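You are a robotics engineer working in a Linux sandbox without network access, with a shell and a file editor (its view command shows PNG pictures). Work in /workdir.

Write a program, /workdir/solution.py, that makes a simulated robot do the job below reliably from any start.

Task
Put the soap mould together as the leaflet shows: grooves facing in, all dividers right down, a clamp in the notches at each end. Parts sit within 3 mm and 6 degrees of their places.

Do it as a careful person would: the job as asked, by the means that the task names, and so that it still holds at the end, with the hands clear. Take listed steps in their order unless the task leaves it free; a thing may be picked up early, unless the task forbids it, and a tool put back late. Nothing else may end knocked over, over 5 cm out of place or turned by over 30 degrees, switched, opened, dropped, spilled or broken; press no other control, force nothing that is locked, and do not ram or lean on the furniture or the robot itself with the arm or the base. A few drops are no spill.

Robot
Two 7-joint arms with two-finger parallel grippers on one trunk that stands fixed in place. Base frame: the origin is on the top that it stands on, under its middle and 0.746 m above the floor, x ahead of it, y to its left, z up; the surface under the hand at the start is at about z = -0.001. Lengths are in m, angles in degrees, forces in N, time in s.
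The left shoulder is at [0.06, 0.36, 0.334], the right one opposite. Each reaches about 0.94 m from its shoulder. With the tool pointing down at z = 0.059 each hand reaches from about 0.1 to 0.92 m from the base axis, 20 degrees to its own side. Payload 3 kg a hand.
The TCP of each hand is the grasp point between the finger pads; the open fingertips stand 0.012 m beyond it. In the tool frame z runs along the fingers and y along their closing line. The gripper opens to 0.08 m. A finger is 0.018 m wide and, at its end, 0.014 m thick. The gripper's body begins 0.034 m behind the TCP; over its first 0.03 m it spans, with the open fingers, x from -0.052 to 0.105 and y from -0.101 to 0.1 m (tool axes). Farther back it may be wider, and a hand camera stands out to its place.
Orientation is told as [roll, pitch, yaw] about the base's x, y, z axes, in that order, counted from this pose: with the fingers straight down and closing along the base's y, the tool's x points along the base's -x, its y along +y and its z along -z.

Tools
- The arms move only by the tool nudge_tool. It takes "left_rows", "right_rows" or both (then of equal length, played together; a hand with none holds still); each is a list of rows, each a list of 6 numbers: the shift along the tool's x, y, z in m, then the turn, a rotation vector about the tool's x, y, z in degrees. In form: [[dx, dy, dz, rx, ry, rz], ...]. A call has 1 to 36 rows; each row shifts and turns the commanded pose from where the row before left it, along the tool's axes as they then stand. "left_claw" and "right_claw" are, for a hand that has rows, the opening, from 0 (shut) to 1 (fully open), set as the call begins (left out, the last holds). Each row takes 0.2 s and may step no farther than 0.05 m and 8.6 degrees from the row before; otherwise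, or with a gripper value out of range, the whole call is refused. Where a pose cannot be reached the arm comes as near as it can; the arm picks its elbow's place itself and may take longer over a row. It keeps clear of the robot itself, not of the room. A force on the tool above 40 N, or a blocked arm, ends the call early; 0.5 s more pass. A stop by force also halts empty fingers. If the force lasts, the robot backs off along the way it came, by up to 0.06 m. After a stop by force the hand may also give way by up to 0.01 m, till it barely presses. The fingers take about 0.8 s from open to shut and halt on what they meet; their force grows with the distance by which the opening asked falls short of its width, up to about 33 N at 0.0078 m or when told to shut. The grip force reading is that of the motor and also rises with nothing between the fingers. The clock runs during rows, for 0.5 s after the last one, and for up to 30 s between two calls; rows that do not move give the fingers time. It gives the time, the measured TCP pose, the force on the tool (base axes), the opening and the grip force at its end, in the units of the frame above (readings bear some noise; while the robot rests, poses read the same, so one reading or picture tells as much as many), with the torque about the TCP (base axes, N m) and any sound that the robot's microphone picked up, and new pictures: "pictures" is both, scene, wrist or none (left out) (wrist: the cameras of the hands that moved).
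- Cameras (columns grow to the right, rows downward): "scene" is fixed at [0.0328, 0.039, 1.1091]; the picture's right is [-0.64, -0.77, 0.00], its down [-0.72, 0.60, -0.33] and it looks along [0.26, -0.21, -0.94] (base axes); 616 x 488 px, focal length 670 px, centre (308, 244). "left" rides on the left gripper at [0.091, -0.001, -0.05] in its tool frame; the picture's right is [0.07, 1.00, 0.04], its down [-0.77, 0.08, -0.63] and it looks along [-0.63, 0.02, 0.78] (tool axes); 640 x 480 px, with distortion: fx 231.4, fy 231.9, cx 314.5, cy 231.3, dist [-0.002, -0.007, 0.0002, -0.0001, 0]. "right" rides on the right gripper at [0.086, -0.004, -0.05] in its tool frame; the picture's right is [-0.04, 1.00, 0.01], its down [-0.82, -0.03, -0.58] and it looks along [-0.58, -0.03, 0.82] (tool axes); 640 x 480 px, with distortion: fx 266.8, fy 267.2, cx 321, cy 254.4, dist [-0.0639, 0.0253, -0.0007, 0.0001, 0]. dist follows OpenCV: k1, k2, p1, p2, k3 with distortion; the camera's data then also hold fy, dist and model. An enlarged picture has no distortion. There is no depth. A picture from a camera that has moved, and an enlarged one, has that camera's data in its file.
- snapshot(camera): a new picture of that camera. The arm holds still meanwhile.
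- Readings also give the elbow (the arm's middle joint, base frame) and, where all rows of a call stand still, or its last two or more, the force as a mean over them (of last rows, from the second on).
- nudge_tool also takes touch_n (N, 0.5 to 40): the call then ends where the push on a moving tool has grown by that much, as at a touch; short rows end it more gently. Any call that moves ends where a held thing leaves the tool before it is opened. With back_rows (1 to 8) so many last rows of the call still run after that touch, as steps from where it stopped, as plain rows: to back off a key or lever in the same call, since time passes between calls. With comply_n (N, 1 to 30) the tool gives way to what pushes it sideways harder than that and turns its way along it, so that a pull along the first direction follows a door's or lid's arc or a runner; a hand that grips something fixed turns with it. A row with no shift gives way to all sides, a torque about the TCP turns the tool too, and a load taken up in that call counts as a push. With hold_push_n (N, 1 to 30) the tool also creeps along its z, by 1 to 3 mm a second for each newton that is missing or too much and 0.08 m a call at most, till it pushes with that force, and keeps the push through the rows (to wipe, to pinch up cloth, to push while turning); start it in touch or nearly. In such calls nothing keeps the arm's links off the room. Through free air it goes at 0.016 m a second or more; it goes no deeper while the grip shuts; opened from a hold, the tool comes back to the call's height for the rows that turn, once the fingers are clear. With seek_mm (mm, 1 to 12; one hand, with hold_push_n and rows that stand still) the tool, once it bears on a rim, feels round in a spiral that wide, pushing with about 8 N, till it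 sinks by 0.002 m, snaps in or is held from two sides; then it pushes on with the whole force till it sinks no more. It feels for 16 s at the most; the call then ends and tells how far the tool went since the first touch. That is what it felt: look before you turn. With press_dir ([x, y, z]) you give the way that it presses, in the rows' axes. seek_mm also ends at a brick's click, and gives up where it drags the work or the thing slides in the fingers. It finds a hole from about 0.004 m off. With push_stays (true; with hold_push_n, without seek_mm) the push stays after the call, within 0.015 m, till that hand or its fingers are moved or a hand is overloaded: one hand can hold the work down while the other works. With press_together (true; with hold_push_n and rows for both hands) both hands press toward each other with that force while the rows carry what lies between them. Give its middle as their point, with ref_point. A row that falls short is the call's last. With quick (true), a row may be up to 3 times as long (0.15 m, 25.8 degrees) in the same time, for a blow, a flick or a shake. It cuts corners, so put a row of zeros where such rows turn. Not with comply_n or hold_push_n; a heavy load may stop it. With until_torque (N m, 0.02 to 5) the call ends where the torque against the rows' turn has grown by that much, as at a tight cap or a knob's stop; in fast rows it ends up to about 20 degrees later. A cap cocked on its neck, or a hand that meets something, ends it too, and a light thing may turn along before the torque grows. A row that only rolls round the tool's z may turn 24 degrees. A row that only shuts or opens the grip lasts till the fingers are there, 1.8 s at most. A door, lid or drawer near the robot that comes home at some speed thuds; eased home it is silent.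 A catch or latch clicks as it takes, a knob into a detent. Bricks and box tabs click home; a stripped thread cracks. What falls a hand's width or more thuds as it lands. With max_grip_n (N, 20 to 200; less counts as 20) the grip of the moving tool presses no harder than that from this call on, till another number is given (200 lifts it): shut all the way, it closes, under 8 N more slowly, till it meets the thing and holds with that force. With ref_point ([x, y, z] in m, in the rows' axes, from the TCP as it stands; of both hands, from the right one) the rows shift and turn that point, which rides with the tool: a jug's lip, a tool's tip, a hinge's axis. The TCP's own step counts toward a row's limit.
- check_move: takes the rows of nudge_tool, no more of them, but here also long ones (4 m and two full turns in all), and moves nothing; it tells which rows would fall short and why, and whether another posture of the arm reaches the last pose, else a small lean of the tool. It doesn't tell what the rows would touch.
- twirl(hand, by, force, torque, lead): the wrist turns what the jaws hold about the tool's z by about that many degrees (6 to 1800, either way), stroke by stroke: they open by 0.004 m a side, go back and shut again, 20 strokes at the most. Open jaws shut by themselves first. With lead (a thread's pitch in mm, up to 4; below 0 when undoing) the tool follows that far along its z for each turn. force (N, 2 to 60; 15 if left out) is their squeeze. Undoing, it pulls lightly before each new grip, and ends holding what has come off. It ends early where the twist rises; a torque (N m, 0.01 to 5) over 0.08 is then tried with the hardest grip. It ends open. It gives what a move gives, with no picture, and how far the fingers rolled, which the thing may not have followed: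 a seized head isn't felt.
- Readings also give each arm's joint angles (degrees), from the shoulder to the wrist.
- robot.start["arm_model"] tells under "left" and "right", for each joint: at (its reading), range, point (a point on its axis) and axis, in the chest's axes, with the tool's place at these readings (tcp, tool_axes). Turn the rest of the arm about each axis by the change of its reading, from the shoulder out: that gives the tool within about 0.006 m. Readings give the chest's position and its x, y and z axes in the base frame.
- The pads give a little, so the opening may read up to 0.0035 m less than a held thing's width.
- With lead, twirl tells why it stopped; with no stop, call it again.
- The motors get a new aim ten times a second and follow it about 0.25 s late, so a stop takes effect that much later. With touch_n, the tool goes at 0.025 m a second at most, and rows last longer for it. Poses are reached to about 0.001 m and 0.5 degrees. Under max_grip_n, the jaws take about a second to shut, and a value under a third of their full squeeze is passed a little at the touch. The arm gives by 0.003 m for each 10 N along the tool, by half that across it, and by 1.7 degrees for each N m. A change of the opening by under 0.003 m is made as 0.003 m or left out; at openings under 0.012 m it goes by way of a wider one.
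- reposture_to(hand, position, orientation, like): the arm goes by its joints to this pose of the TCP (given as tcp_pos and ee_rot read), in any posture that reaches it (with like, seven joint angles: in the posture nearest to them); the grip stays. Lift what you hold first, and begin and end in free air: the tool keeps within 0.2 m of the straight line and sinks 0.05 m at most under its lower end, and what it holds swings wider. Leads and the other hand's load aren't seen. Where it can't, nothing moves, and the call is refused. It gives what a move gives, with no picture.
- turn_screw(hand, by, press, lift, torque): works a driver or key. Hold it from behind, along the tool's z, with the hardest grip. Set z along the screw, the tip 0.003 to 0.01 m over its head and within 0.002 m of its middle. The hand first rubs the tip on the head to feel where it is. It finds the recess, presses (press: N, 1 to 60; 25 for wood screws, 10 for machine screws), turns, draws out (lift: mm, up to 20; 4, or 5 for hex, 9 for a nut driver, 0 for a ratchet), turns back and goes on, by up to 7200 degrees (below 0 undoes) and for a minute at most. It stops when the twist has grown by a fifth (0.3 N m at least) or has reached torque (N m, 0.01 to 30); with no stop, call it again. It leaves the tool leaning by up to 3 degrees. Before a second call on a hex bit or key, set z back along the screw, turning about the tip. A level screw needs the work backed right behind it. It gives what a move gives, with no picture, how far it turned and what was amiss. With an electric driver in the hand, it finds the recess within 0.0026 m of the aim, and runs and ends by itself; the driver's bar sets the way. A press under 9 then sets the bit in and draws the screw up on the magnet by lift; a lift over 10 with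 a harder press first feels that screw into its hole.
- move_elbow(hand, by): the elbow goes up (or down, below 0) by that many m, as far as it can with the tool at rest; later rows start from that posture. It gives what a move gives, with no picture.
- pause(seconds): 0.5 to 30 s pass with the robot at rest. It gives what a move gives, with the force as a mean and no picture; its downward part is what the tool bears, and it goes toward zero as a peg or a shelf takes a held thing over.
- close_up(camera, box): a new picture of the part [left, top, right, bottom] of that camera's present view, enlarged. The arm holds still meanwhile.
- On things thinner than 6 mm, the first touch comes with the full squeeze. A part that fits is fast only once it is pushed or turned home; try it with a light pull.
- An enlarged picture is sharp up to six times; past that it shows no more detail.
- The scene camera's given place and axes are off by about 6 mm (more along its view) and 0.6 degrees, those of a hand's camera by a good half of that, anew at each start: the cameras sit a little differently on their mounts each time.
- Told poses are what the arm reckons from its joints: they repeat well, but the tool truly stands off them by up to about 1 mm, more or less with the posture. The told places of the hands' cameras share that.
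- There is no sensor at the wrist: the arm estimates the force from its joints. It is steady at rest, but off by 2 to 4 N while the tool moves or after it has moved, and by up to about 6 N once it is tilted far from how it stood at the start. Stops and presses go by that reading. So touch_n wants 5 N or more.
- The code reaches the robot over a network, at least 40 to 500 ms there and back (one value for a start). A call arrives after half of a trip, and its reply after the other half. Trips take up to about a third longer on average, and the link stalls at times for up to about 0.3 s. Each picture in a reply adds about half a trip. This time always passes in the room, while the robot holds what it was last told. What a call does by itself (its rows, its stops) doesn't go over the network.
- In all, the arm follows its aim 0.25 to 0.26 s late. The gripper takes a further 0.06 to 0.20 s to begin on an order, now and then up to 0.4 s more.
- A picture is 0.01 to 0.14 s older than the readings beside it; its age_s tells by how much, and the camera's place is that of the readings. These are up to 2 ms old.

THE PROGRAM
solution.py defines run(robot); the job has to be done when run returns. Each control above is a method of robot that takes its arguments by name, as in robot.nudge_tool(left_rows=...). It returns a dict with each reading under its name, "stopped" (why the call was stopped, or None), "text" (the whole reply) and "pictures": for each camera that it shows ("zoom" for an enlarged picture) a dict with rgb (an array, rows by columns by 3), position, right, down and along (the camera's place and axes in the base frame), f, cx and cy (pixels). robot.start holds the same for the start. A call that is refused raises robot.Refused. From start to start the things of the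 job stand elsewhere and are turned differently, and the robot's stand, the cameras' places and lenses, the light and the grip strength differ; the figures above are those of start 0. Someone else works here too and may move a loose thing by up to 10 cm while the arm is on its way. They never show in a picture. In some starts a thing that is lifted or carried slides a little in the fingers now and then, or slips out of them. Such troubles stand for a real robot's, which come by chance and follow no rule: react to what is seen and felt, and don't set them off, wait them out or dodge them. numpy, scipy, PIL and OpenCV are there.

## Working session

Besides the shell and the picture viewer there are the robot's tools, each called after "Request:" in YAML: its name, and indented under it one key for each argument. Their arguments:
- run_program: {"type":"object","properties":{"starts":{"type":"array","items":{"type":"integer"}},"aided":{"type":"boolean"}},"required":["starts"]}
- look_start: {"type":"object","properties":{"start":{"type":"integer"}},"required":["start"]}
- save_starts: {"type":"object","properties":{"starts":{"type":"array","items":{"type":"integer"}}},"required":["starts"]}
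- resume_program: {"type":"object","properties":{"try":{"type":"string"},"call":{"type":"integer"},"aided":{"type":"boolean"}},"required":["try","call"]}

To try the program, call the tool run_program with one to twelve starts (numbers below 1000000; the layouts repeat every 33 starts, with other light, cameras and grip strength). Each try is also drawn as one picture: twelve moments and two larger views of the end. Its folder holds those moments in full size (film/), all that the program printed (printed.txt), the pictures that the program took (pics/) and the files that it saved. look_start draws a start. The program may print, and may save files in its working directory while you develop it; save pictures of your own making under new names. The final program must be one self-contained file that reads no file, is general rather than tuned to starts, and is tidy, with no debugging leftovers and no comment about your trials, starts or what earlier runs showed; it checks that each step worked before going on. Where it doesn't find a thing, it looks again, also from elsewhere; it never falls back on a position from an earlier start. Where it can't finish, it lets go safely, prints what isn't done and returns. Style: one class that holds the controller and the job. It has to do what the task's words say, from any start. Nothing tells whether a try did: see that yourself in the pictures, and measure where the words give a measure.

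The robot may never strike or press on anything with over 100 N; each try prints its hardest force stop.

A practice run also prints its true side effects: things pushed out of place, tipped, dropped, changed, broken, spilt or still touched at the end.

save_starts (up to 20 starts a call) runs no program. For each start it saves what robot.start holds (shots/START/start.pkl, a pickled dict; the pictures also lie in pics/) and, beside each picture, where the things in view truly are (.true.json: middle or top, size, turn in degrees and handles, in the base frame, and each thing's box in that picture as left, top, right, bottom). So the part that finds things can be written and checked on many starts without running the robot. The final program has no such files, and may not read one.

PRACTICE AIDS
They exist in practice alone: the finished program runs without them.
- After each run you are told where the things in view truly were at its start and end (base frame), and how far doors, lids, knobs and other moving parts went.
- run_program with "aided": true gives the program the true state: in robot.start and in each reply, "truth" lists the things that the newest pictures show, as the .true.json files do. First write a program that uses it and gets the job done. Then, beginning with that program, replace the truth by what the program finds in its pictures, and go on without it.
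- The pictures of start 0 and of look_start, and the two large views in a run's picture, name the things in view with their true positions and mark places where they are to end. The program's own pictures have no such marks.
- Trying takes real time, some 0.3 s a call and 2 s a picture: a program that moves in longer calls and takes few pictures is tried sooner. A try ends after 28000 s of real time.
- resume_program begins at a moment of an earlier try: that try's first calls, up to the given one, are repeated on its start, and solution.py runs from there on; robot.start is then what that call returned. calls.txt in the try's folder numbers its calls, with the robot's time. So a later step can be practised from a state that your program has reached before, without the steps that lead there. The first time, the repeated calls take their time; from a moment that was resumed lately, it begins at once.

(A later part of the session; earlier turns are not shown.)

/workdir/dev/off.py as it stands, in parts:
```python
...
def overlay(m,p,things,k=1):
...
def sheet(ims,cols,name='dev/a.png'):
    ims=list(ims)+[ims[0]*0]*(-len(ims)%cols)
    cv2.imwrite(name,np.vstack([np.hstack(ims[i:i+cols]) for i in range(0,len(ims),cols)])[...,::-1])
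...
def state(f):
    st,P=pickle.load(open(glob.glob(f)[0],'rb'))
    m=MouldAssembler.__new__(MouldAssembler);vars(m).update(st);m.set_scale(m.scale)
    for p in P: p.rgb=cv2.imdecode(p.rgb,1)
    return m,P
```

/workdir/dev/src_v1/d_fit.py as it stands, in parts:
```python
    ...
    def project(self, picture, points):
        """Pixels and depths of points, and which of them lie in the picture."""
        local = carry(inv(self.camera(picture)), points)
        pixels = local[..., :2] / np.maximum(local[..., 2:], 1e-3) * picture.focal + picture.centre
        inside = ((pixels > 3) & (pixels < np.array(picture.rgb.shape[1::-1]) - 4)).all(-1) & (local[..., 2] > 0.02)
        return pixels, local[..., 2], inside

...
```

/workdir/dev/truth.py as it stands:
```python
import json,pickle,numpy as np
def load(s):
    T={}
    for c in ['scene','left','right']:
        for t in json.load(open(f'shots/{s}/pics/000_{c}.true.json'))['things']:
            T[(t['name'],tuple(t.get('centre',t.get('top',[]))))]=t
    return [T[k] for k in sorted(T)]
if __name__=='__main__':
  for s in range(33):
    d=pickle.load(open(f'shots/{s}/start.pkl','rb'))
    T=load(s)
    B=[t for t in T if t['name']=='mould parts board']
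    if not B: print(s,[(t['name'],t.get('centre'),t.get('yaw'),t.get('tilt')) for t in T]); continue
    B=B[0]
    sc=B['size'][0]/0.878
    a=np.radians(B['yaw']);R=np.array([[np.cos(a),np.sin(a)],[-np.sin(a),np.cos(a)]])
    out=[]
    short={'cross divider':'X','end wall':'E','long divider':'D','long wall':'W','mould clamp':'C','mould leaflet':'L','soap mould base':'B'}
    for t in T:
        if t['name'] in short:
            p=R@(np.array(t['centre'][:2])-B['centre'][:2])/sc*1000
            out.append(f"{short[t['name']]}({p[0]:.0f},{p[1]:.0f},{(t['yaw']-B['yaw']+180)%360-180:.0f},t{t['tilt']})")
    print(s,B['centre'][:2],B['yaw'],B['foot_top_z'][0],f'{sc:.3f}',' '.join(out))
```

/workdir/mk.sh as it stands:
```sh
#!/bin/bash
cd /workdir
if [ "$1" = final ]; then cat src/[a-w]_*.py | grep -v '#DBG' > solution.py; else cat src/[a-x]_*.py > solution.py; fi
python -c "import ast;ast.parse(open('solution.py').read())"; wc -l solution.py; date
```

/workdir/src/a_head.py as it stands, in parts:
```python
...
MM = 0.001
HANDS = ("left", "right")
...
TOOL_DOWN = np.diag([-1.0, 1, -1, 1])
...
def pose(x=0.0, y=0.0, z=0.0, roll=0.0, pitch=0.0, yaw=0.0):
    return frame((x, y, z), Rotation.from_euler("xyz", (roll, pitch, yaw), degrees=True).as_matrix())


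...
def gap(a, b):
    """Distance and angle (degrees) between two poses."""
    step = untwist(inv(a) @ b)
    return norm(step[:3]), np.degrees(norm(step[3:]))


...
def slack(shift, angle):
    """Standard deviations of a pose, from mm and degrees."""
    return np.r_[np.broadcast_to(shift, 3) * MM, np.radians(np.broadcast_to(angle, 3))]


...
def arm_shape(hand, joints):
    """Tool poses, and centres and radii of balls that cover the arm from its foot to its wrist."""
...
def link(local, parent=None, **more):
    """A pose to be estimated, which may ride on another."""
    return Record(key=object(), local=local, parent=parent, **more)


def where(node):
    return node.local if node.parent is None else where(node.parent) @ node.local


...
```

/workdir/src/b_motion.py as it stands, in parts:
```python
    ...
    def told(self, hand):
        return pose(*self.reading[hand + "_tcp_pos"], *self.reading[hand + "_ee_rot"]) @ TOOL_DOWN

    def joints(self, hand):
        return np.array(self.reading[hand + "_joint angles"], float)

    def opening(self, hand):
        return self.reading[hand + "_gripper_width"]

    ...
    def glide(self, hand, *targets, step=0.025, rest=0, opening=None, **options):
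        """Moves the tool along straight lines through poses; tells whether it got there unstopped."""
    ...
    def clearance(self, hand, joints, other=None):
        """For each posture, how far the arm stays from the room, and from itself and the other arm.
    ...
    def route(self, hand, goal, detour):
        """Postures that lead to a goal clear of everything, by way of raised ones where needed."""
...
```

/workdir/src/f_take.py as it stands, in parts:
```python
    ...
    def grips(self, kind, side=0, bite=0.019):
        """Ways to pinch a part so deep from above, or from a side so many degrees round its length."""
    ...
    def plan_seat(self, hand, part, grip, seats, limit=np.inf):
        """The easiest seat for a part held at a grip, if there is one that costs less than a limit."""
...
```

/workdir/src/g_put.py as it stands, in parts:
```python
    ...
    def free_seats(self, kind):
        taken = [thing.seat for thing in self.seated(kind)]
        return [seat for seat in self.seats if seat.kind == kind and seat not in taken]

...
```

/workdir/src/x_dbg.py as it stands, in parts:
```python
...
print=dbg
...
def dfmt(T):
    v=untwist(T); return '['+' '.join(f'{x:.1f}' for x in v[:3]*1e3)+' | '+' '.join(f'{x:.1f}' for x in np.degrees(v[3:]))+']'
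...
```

View /workdir/runs/017_start45/film.png

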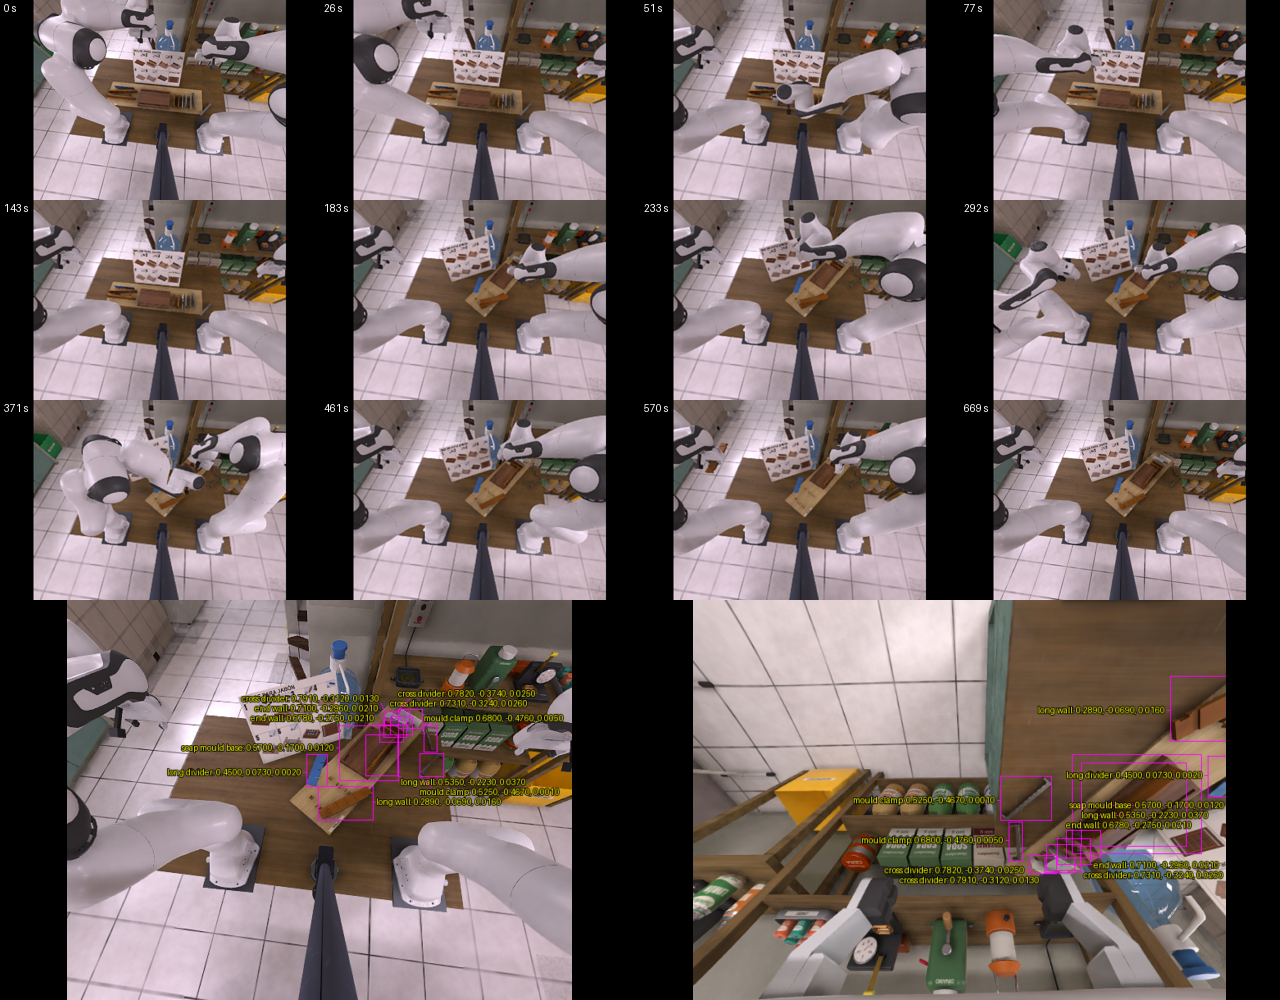

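```bash
cd /workdir && cat > solution.py <<'EOF'
def run(robot):
    print(robot.start['text'][:1500])
    robot.snapshot(camera='scene');robot.snapshot(camera='right')
EOF
cat > dev/t4.py <<'EOF'
exec(open('dev/off.py').read())
m,P=state('runs/017_start45/d002*')
part=min([t for t in m.things if t.kind=='long wall'],key=lambda t:norm(where(t)[:3,3]-m.leads[0]))
g=[g for g in m.grips('long wall') if dfmt(g.tool@TOOL_DOWN)=='[0.0 0.0 17.2 | 0.0 -10.0 0.0]'][0]
q=m.joints('right');print(q,m.told('right')[:3,3])
part.local,part.parent=inv(g.tool),m.tool['right'];m.held['right']=part;m.reading['right_gripper_width']=.011
plan=m.plan_seat('right',part,g.tool,m.free_seats('long wall'));print(plan.postures)
way=m.route('right',plan.postures[1],0);print(way,[arm_shape('right',w)[0][0,:3,3] for w in way])
print(m.clearance('right',np.linspace(q,way[0],10)).T)
EOF
python dev/t4.py; python -c "import threadpoolctl" ; python -c "
import numpy,scipy,cv2;print(numpy.__version__,scipy.__version__,cv2.__version__,cv2.getNumThreads())"
```

```text
[ 66.6  51.3   3.   70.7   3.1  49.3 -29.8] [0.34 0.38 0.14]
[array([  70.7 ,   23.96,   -1.46,  131.87,   -4.86,   33.78, -195.  ]), array([  70.62,   15.92,   -1.26,  132.75,   -4.48,   40.93, -195.57])]
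[array([  70.62,   15.92,   -1.26,  132.75,   -4.48,   40.93, -195.57])] [array([0.24, 0.09, 0.11])]
[[0.05 0.04 0.03 0.03 0.03 0.03 0.05 0.04 0.03 0.04]
 [0.1  0.1  0.1  0.06 0.05 0.08 0.08 0.08 0.1  0.12]]
2.3.5 1.16.1 4.12.0 2Traceback (most recent call last):
  File "<string>", line 1, in <module>
    import threadpoolctl
ModuleNotFoundError: No module named 'threadpoolctl'
```

Request:
resume_program:
  try: "017_start45"
  call: 87

```text
start 45: the program ran to its end; ended at 162 s after 2 calls; force stops 1, the hardest at 45 N; side effects: sm side0 is still touched; sm board was pushed out of place; picture: runs/018_start45/film.png
truly, at the start (base frame, m): soap mould base middle [0.301, 0.094, 0.013], turned -91.0 degrees; long wall middle [0.336, 0.378, 0.027], turned 96.0 degrees; end wall middle [0.287, -0.078, 0.023], turned -1.0 degrees; mould clamp middle [0.308, -0.252, 0.016], turned 97.0 degrees; long wall middle [0.28, 0.382, 0.027], turned -91.0 degrees; end wall middle [0.286, -0.115, 0.023], turned -2.0 degrees; mould clamp middle [0.239, -0.345, 0.006], turned -131.0 degrees; long divider middle [0.376, 0.371, 0.028], turned -91.0 degrees; cross divider middle [0.286, -0.15, 0.028], turned -1.0 degrees; cross divider middle [0.301, -0.177, 0.027], turned -4.0 degrees; cross divider middle [0.284, -0.217, 0.028], turned -1.0 degrees; mould leaflet middle [0.551, 0.087, 0.126], turned -91.0 degrees; carboy pump middle [0.952, 0.014, 0.255], slid to -0.0 (shut 0.0, open 0.03)
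truly, at the end (base frame, m): soap mould base middle [0.298, 0.0, 0.058], turned -83.0 degrees; long wall middle [0.297, 0.286, 0.113], turned 106.0 degrees; end wall middle [0.308, -0.171, 0.049], turned 6.0 degrees; long wall middle [0.238, 0.279, 0.104], turned -84.0 degrees; end wall middle [0.312, -0.208, 0.044], turned 6.0 degrees; mould clamp middle [0.27, -0.381, 0.007], turned -124.0 degrees; long divider middle [0.338, 0.282, 0.104], turned -83.0 degrees; mould parts board middle [0.317, 0.004, 0.049], turned -84.0 degrees; mould leaflet middle [0.551, 0.087, 0.126], turned -91.0 degrees
truly, parts that move: carboy pump slides from 0 (shut) to 30 (open) mm: -0 at the start, -0 to -0 on the way, -0 at the end; emergency lamp crank turns from 0 (shut) to 360 (open) degrees: 0 at the start, 0 to 0 on the way, 0 at the end
clock: 161.7
left_tcp_pos: [0.3598, 0.6005, 0.3412]
left_ee_rot: [0.2, -0.4, 0.0]
left_ft_force: [-0.1, 1.5, -1.7]
left_torque: [-0.12, 0.0, -0.03]
left_gripper_width: 0.08
left_grasp_force: 0.1
left_joint angles: [-0.1, -36.3, -34.7, 145.9, -21.6, 66.2, -20.4]
left_elbow: [-0.0731, 0.4071, 0.6291]
right_tcp_pos: [0.3042, 0.268, 0.1323]
right_ee_rot: [-1.1, -7.8, 164.9]
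right_ft_force: [-3.3, -2.2, -10.1]
right_torque: [-0.29, -0.46, -2.26]
right_gripper_width: 0.0476
right_grasp_force: 20.2
right_joint angles: [63.5, 35.6, 4.3, 98.1, 7.5, 46.6, -103.0]
right_elbow: [0.166, -0.133, 0.5429]
chest position: [-0.0, -0.0001, 0.3338]
chest axes: [[1.0, 0.0, -0.0001], [0.0, 1.0, -0.0001], [0.0001, 0.0001, 1.0]]
head pan, tilt: [5.9, 65.7]
stops so far: 1, the hardest at 45 N
stopped (right hand): the force on the tool passed its limit at 45 N (the readings are from after the stop); the commanded pose is now the measured one
```

```bash
cd /workdir && cat > dev/t4.py <<'EOF'
exec(open('dev/off.py').read())
m,P=state('runs/017_start45/d001*')
c=np.array([[0.34,0.375,0.02]])
ims=[]
for p in P:
    px,d,ins=m.project(p,c)
    if ins[0]: ims.append((d[0],p.rgb[::-1,::-1]))
ims.sort(key=lambda x:x[0])
m,P=state('runs/017_start45/d002*')
sheet([P[0].rgb[::-1,::-1]]+[i for _,i in ims[:5]],2)
EOF
python dev/t4.py
```

```text
(no output)
```

View /workdir/dev/a.png

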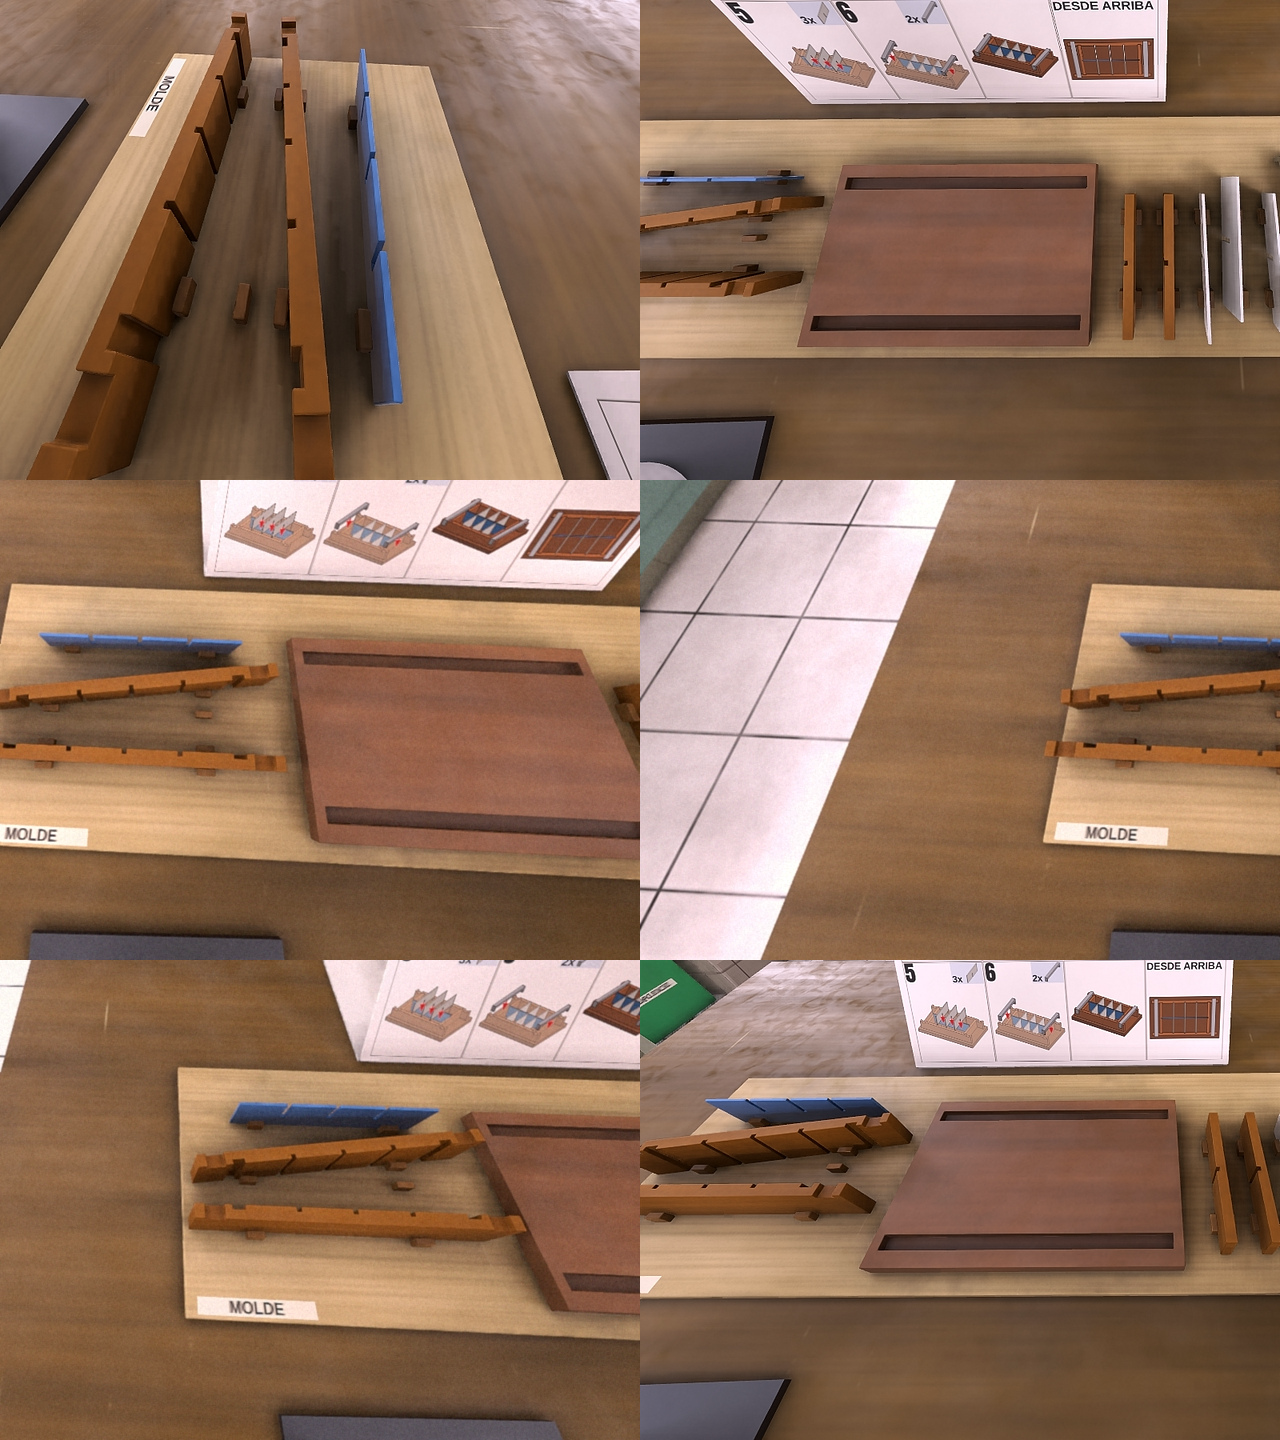

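```bash
cd /workdir && ./mk.sh && cat >> solution.py <<'EOF'
class Lite(MouldAssembler):
    def __init__(s,robot):
        s.robot=robot;s.reading=robot.start;s.held=dict.fromkeys(HANDS)
        s.tool = {hand: link(s.told(hand), told=s.told(hand), slack=slack(0.5, 0.12)) for hand in HANDS}
def show(m,tag,h='right'):
    t=m.robot.snapshot(camera=h)['truth']
    print(tag,m.reading[h+'_tcp_pos'][2],m.reading[h+'_ft_force'],m.reading[h+'_torque'],m.opening(h),[(x['centre'][2],x['yaw'],x['tilt']) for x in t if x['name'] in('long wall',)])
def run(robot):
    m=Lite(robot);h='right';T=m.told(h)
    m.glide(h,rest=3);show(m,'0')
    for z in (3,6,10,15):
        m.glide(h,pose(z=z*MM)@T,step=.002,rest=3);show(m,z)
    T=m.told(h)
    for a in (5,-5,10,-10,0):
        m.glide(h,T@pose(pitch=a),step=.004,rest=3);show(m,f'p{a}')
    m.glide(h,pose(z=.02)@T,step=.002,rest=3);show(m,'up')
EOF
```

```text
1475 solution.py
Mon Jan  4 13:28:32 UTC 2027
```

Request:
resume_program:
  try: "017_start45"
  call: 84
  aided: true

```text
start 45: the program ran to its end; ended at 180 s after 22 calls; force stops 0; side effects: sm side0 is still touched; picture: runs/019_start45/film.png
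truly, at the start (base frame, m): soap mould base middle [0.301, 0.094, 0.013], turned -91.0 degrees; long wall middle [0.336, 0.378, 0.027], turned 96.0 degrees; end wall middle [0.287, -0.078, 0.023], turned -1.0 degrees; mould clamp middle [0.308, -0.252, 0.016], turned 97.0 degrees; long wall middle [0.28, 0.382, 0.027], turned -91.0 degrees; end wall middle [0.286, -0.115, 0.023], turned -2.0 degrees; mould clamp middle [0.239, -0.345, 0.006], turned -131.0 degrees; long divider middle [0.376, 0.371, 0.028], turned -91.0 degrees; cross divider middle [0.286, -0.15, 0.028], turned -1.0 degrees; cross divider middle [0.301, -0.177, 0.027], turned -4.0 degrees; cross divider middle [0.284, -0.217, 0.028], turned -1.0 degrees; mould leaflet middle [0.551, 0.087, 0.126], turned -91.0 degrees; carboy pump middle [0.952, 0.014, 0.255], slid to -0.0 (shut 0.0, open 0.03)
truly, at the end (base frame, m): soap mould base middle [0.301, 0.091, 0.015], turned -91.0 degrees; long wall middle [0.335, 0.378, 0.05], turned 95.0 degrees; mould clamp middle [0.308, -0.254, 0.017], turned 97.0 degrees; long wall middle [0.281, 0.38, 0.03], turned -91.0 degrees; mould clamp middle [0.239, -0.345, 0.006], turned -131.0 degrees; long divider middle [0.377, 0.368, 0.031], turned -91.0 degrees; cross divider middle [0.284, -0.219, 0.028], turned -1.0 degrees; mould parts board middle [0.32, 0.091, 0.006], turned -91.0 degrees; mould leaflet middle [0.551, 0.087, 0.126], turned -91.0 degrees
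truly, parts that move: carboy pump slides from 0 (shut) to 30 (open) mm: -0 at the start, -0 to -0 on the way, -0 at the end; emergency lamp crank turns from 0 (shut) to 360 (open) degrees: 0 at the start, 0 to 0 on the way, 0 at the end
0 0.0432 [-0.9, 0.7, 3.0] [-0.3, 0.02, 0.04] 0.011 [(0.027, 96.0, 0), (0.027, -91.0, 0)]
3 0.0434 [0.6, 3.4, -2.6] [-0.28, -0.04, 0.05] 0.011 [(0.027, 96.0, 0), (0.027, -91.0, 0)]
6 0.0459 [0.9, 7.2, -10.5] [-0.24, -0.09, 0.09] 0.011 [(0.029, 96.0, 0), (0.028, -91.0, 0)]
10 0.0526 [-0.4, 3.6, -10.8] [-0.18, -0.07, -0.07] 0.011 [(0.036, 96.0, 1), (0.033, -91.0, 0)]
15 0.0595 [0.4, -2.5, -11.2] [-0.06, 0.14, 0.04] 0.011 [(0.043, 96.0, 2), (0.037, -91.0, 1)]
p5 0.0622 [1.2, 3.0, -10.3] [-0.18, -0.07, -0.24] 0.011 [(0.045, 95.0, 4), (0.034, -92.0, 1)]
p-5 0.0606 [-1.2, 6.6, -10.9] [-0.31, -0.14, -0.33] 0.011 [(0.042, 95.0, 7), (0.027, -92.0, 0)]
p10 0.0646 [0.3, 6.2, -1.4] [0.14, 0.04, -0.26] 0.011 [(0.044, 95.0, 8), (0.027, -92.0, 0)]
p-10 0.0563 [1.6, -2.0, 0.7] [-0.54, 0.21, -0.13] 0.011 [(0.036, 95.0, 2), (0.027, -92.0, 0)]
p0 0.0626 [0.1, -4.4, 3.5] [0.09, -0.09, -0.14] 0.011 [(0.042, 95.0, 7), (0.027, -92.0, 0)]
up 0.0705 [0.5, 7.8, -10.0] [-0.12, 0.09, -0.28] 0.011 [(0.05, 95.0, 9), (0.03, -91.0, 0)]
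```

```bash
cd /workdir && cat > dev/lite.py <<'EOF'
class Lite(MouldAssembler):
    def __init__(s,robot):
        s.robot=robot;s.reading=robot.start;s.held=dict.fromkeys(HANDS)
        s.tool = {hand: link(s.told(hand), told=s.told(hand), slack=slack(0.5, 0.12)) for hand in HANDS}
def show(m,tag,h='right'):
    t=m.robot.snapshot(camera=h)['truth']
    print(tag,m.reading[h+'_tcp_pos'][2],m.reading[h+'_ft_force'],m.reading[h+'_torque'][2],m.opening(h),[(x['centre'][2],x['yaw'],x['tilt']) for x in t if x['name'] in('long wall',)])
EOF
./mk.sh && cat dev/lite.py >> solution.py && cat >> solution.py <<'EOF'
def run(robot):
    m=Lite(robot);h='right';top=pose(z=.1)@m.told(h)
    for i in range(14):
        if m.reading[h+'_ft_force'][2]>-5.5:
            if gap(m.told(h),top)[0]<.004: break
            m.glide(h,top,step=.004,touch_n=7,rest=2);show(m,'up')
        else:
            T=m.told(h)
            m.glide(h,*[T@pose(pitch=5*np.cos(a),yaw=4*np.sin(a)) for a in np.linspace(0,4*np.pi,17)],T,step=.008,rest=3);show(m,'rock')
EOF
```

```text
1475 solution.py
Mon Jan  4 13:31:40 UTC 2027
```

Request:
resume_program:
  try: "017_start45"
  call: 84
  aided: true

```text
start 45: the program ran to its end; ended at 172 s after 28 calls; force stops 0; side effects: sm side0 is still touched; picture: runs/020_start45/film.png
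truly, at the start (base frame, m): soap mould base middle [0.301, 0.094, 0.013], turned -91.0 degrees; long wall middle [0.336, 0.378, 0.027], turned 96.0 degrees; end wall middle [0.287, -0.078, 0.023], turned -1.0 degrees; mould clamp middle [0.308, -0.252, 0.016], turned 97.0 degrees; long wall middle [0.28, 0.382, 0.027], turned -91.0 degrees; end wall middle [0.286, -0.115, 0.023], turned -2.0 degrees; mould clamp middle [0.239, -0.345, 0.006], turned -131.0 degrees; long divider middle [0.376, 0.371, 0.028], turned -91.0 degrees; cross divider middle [0.286, -0.15, 0.028], turned -1.0 degrees; cross divider middle [0.301, -0.177, 0.027], turned -4.0 degrees; cross divider middle [0.284, -0.217, 0.028], turned -1.0 degrees; mould leaflet middle [0.551, 0.087, 0.126], turned -91.0 degrees; carboy pump middle [0.952, 0.014, 0.255], slid to -0.0 (shut 0.0, open 0.03)
truly, at the end (base frame, m): soap mould base middle [0.3, 0.093, 0.013], turned -91.0 degrees; long wall middle [0.335, 0.377, 0.028], turned 96.0 degrees; mould clamp middle [0.308, -0.252, 0.016], turned 97.0 degrees; long wall middle [0.279, 0.382, 0.027], turned -91.0 degrees; mould clamp middle [0.239, -0.345, 0.006], turned -131.0 degrees; long divider middle [0.375, 0.37, 0.028], turned -91.0 degrees; cross divider middle [0.284, -0.217, 0.028], turned -1.0 degrees; mould parts board middle [0.319, 0.093, 0.004], turned -91.0 degrees; mould leaflet middle [0.551, 0.087, 0.126], turned -91.0 degrees
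truly, parts that move: carboy pump slides from 0 (shut) to 30 (open) mm: -0 at the start, -0 to -0 on the way, -0 at the end
up 0.0432 [-0.3, 1.0, 2.6] 0.07 0.011 [(0.027, 96.0, 0), (0.027, -91.0, 0)]
up 0.0434 [-1.1, 0.5, 3.0] 0.09 0.011 [(0.027, 96.0, 0), (0.027, -91.0, 0)]
up 0.0435 [-0.9, 1.3, 3.0] 0.14 0.011 [(0.027, 96.0, 0), (0.027, -91.0, 0)]
up 0.0434 [-1.4, -0.5, 1.6] 0.18 0.011 [(0.027, 96.0, 0), (0.027, -91.0, 0)]
up 0.0436 [-0.9, 0.4, 1.2] 0.18 0.011 [(0.027, 96.0, 0), (0.027, -91.0, 0)]
up 0.0435 [0.4, 0.1, 0.5] 0.05 0.011 [(0.027, 96.0, 0), (0.027, -91.0, 0)]
up 0.0437 [0.5, 0.2, 0.6] 0.09 0.011 [(0.027, 96.0, 0), (0.027, -91.0, 0)]
up 0.0438 [0.4, -0.4, 1.1] 0.1 0.011 [(0.027, 96.0, 0), (0.027, -91.0, 0)]
up 0.0438 [0.5, -0.4, 1.2] 0.1 0.011 [(0.027, 96.0, 0), (0.027, -91.0, 0)]
up 0.044 [0.6, -0.2, 1.2] 0.09 0.011 [(0.027, 96.0, 0), (0.027, -91.0, 0)]
up 0.0442 [0.8, 0.2, 0.9] 0.1 0.011 [(0.028, 96.0, 0), (0.027, -91.0, 0)]
up 0.0446 [0.3, 0.1, 0.6] -0.02 0.011 [(0.028, 96.0, 0), (0.027, -91.0, 0)]
up 0.0446 [0.5, -0.2, 0.4] -0.04 0.011 [(0.028, 96.0, 0), (0.027, -91.0, 0)]
up 0.0447 [-2.1, -1.4, 0.8] -0.05 0.011 [(0.028, 96.0, 0), (0.027, -91.0, 0)]
```

```bash
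cd /workdir && grep -n "FETCH long div" -A9 runs/017_start46/dbg.txt | cut -c1-210 | head -32; cat > dev/t4.py <<'EOF'
exec(open('dev/off.py').read())
F=sorted(glob.glob('runs/017_start46/d*update*'))
m,P=state(F[0]);m2,P2=state(sorted(glob.glob('runs/017_start46/d*pick*'))[-1])
print([t for t in m.truth[0] if 'long div' in t['name']],m.table)
t=[t for t in m2.things if t.kind=='long divider'];print(where(t[0]).round(4).tolist())
sheet([overlay(m2,P2[0],t)]+[p.rgb[::-1,::-1] for p in P[:3]],2)
EOF
python dev/t4.py
```

```text
74:FETCH long divider left 0.2 clock 346.3 real 1712 cpu 167 call 237
75-grasp 26 left long divider 0.83 73.5 [0.3 -0.4 0.1 | -0.3 -0.4 -0.0] grip [0.0 0.0 17.0 | 0.0 0.0 180.0]
76-  width 0.0027 0.0028 38.4 [-0.2 0.2 -0.2 | 0.1 0.1 0.0] [-0.4, 0.8, 2.4]
77-!! 248 nudge_tool stopped in row 3 (left hand): the held thing left the tool; the commanded pose is now the measured one | ['stopped in row 3 (left hand): the held thing left the tool; the commanded pose is 
78-Mishap: the long divider has slipped out of the fingers
79-    real 1735 cpu 168 call 248
80-update 27 6 base:67/198 long w:83/228 long w:73/12 end wa:88/17 end wa:93/54
81-found long divider 0.84 0.84 433.5 err[-0.3 -0.6 -0.6 | 0.3 -143.4 -108.4]
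82-update 28 6 base:65/580 long w:77/552 long w:76/561 end wa:92/190 end wa:91/195 long d:75/132
83:FETCH long divider left 2.0 clock 437.1 real 1786 cpu 173 call 277
84-grasp 29 left long divider 0.91 77.0 [-0.8 0.0 0.1 | -0.2 -0.1 0.2] grip [44.3 10.6 -0.0 | -0.0 127.3 127.3]
85-  width 0.0591 0.048 0.0 [-0.2 0.4 -5.6 | -0.0 0.1 0.4] [-0.8, -1.2, 2.2]
86-Mishap: the fingers missed the long divider
87-    real 1797 cpu 173 call 283
88-update 30 6 base:68/198 long w:80/200 long w:63/26 end wa:88/23 long d:86/434
89-update 31 6 base:66/576 long w:79/554 cross :84/5 long w:78/546 end wa:93/174 end wa:90/186 long d:78/98
90:FETCH long divider left 3.5 clock 504.2 real 1843 cpu 175 call 313
91-grasp 32 left long divider 0.91 76.0 [-0.9 -0.2 -0.1 | -0.2 0.1 0.0] grip [44.3 10.6 -0.0 | -0.0 127.3 127.3]
92-  width 0.0591 0.048 0.5 [0.3 0.5 -5.7 | -0.0 -0.1 0.1] [1.4, -0.5, 1.1]
93-Mishap: the fingers missed the long divider
94-    real 1855 cpu 175 call 319
95-update 33 6 base:67/197 long w:85/178 long w:71/38 end wa:89/18 long d:85/434
96-update 34 6 base:68/600 long w:77/546 long w:78/563 end wa:91/186 end wa:91/196 long d:73/114
97:FETCH long divider left 7.4 clock 567.7 real 1900 cpu 177 call 346
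98-grasp 35 left long divider 0.9 76.0 [-0.9 -0.2 0.0 | -0.2 -0.2 0.0] grip [44.3 11.6 -0.0 | 10.7 -122.0 -122.0]
99-  width 0.0591 0.048 0.1 [-0.8 -0.1 -6.1 | -0.2 -0.2 0.0] [-0.4, -0.3, 2.1]
100-Mishap: the fingers missed the long divider
101-    real 1911 cpu 177 call 352
102-update 36 6 base:66/192 long w:80/166 long w:60/15 end wa:88/29 long d:85/434
103-update 37 6 base:67/573 long w:78/562 cross :87/16 long w:78/556 end wa:94/180 end wa:90/190 long d:75/102
104:FETCH long divider left 9.9 clock 627.8 real 1952 cpu 179 call 379
105-grasp 38 left long divider 0.9 76.0 [-0.7 -0.4 0.1 | -0.7 -0.2 -0.1] grip [62.8 12.3 -0.0 | 20.5 -116.4 -116.4]
[{'name': 'long divider', 'centre': [0.413, 0.212, 0.009], 'size': [0.177, 0.003, 0.048], 'yaw': -98.0, 'tilt': 106, 'foot_top_z': [0.001, 0.017]}] -0.01293936627411225
[[0.1343, 0.2736, 0.9524, 0.4127], [0.9909, -0.0419, -0.1277, 0.2122], [0.005, 0.9609, -0.2767, 0.0085], [0.0, 0.0, 0.0, 1.0]]
```

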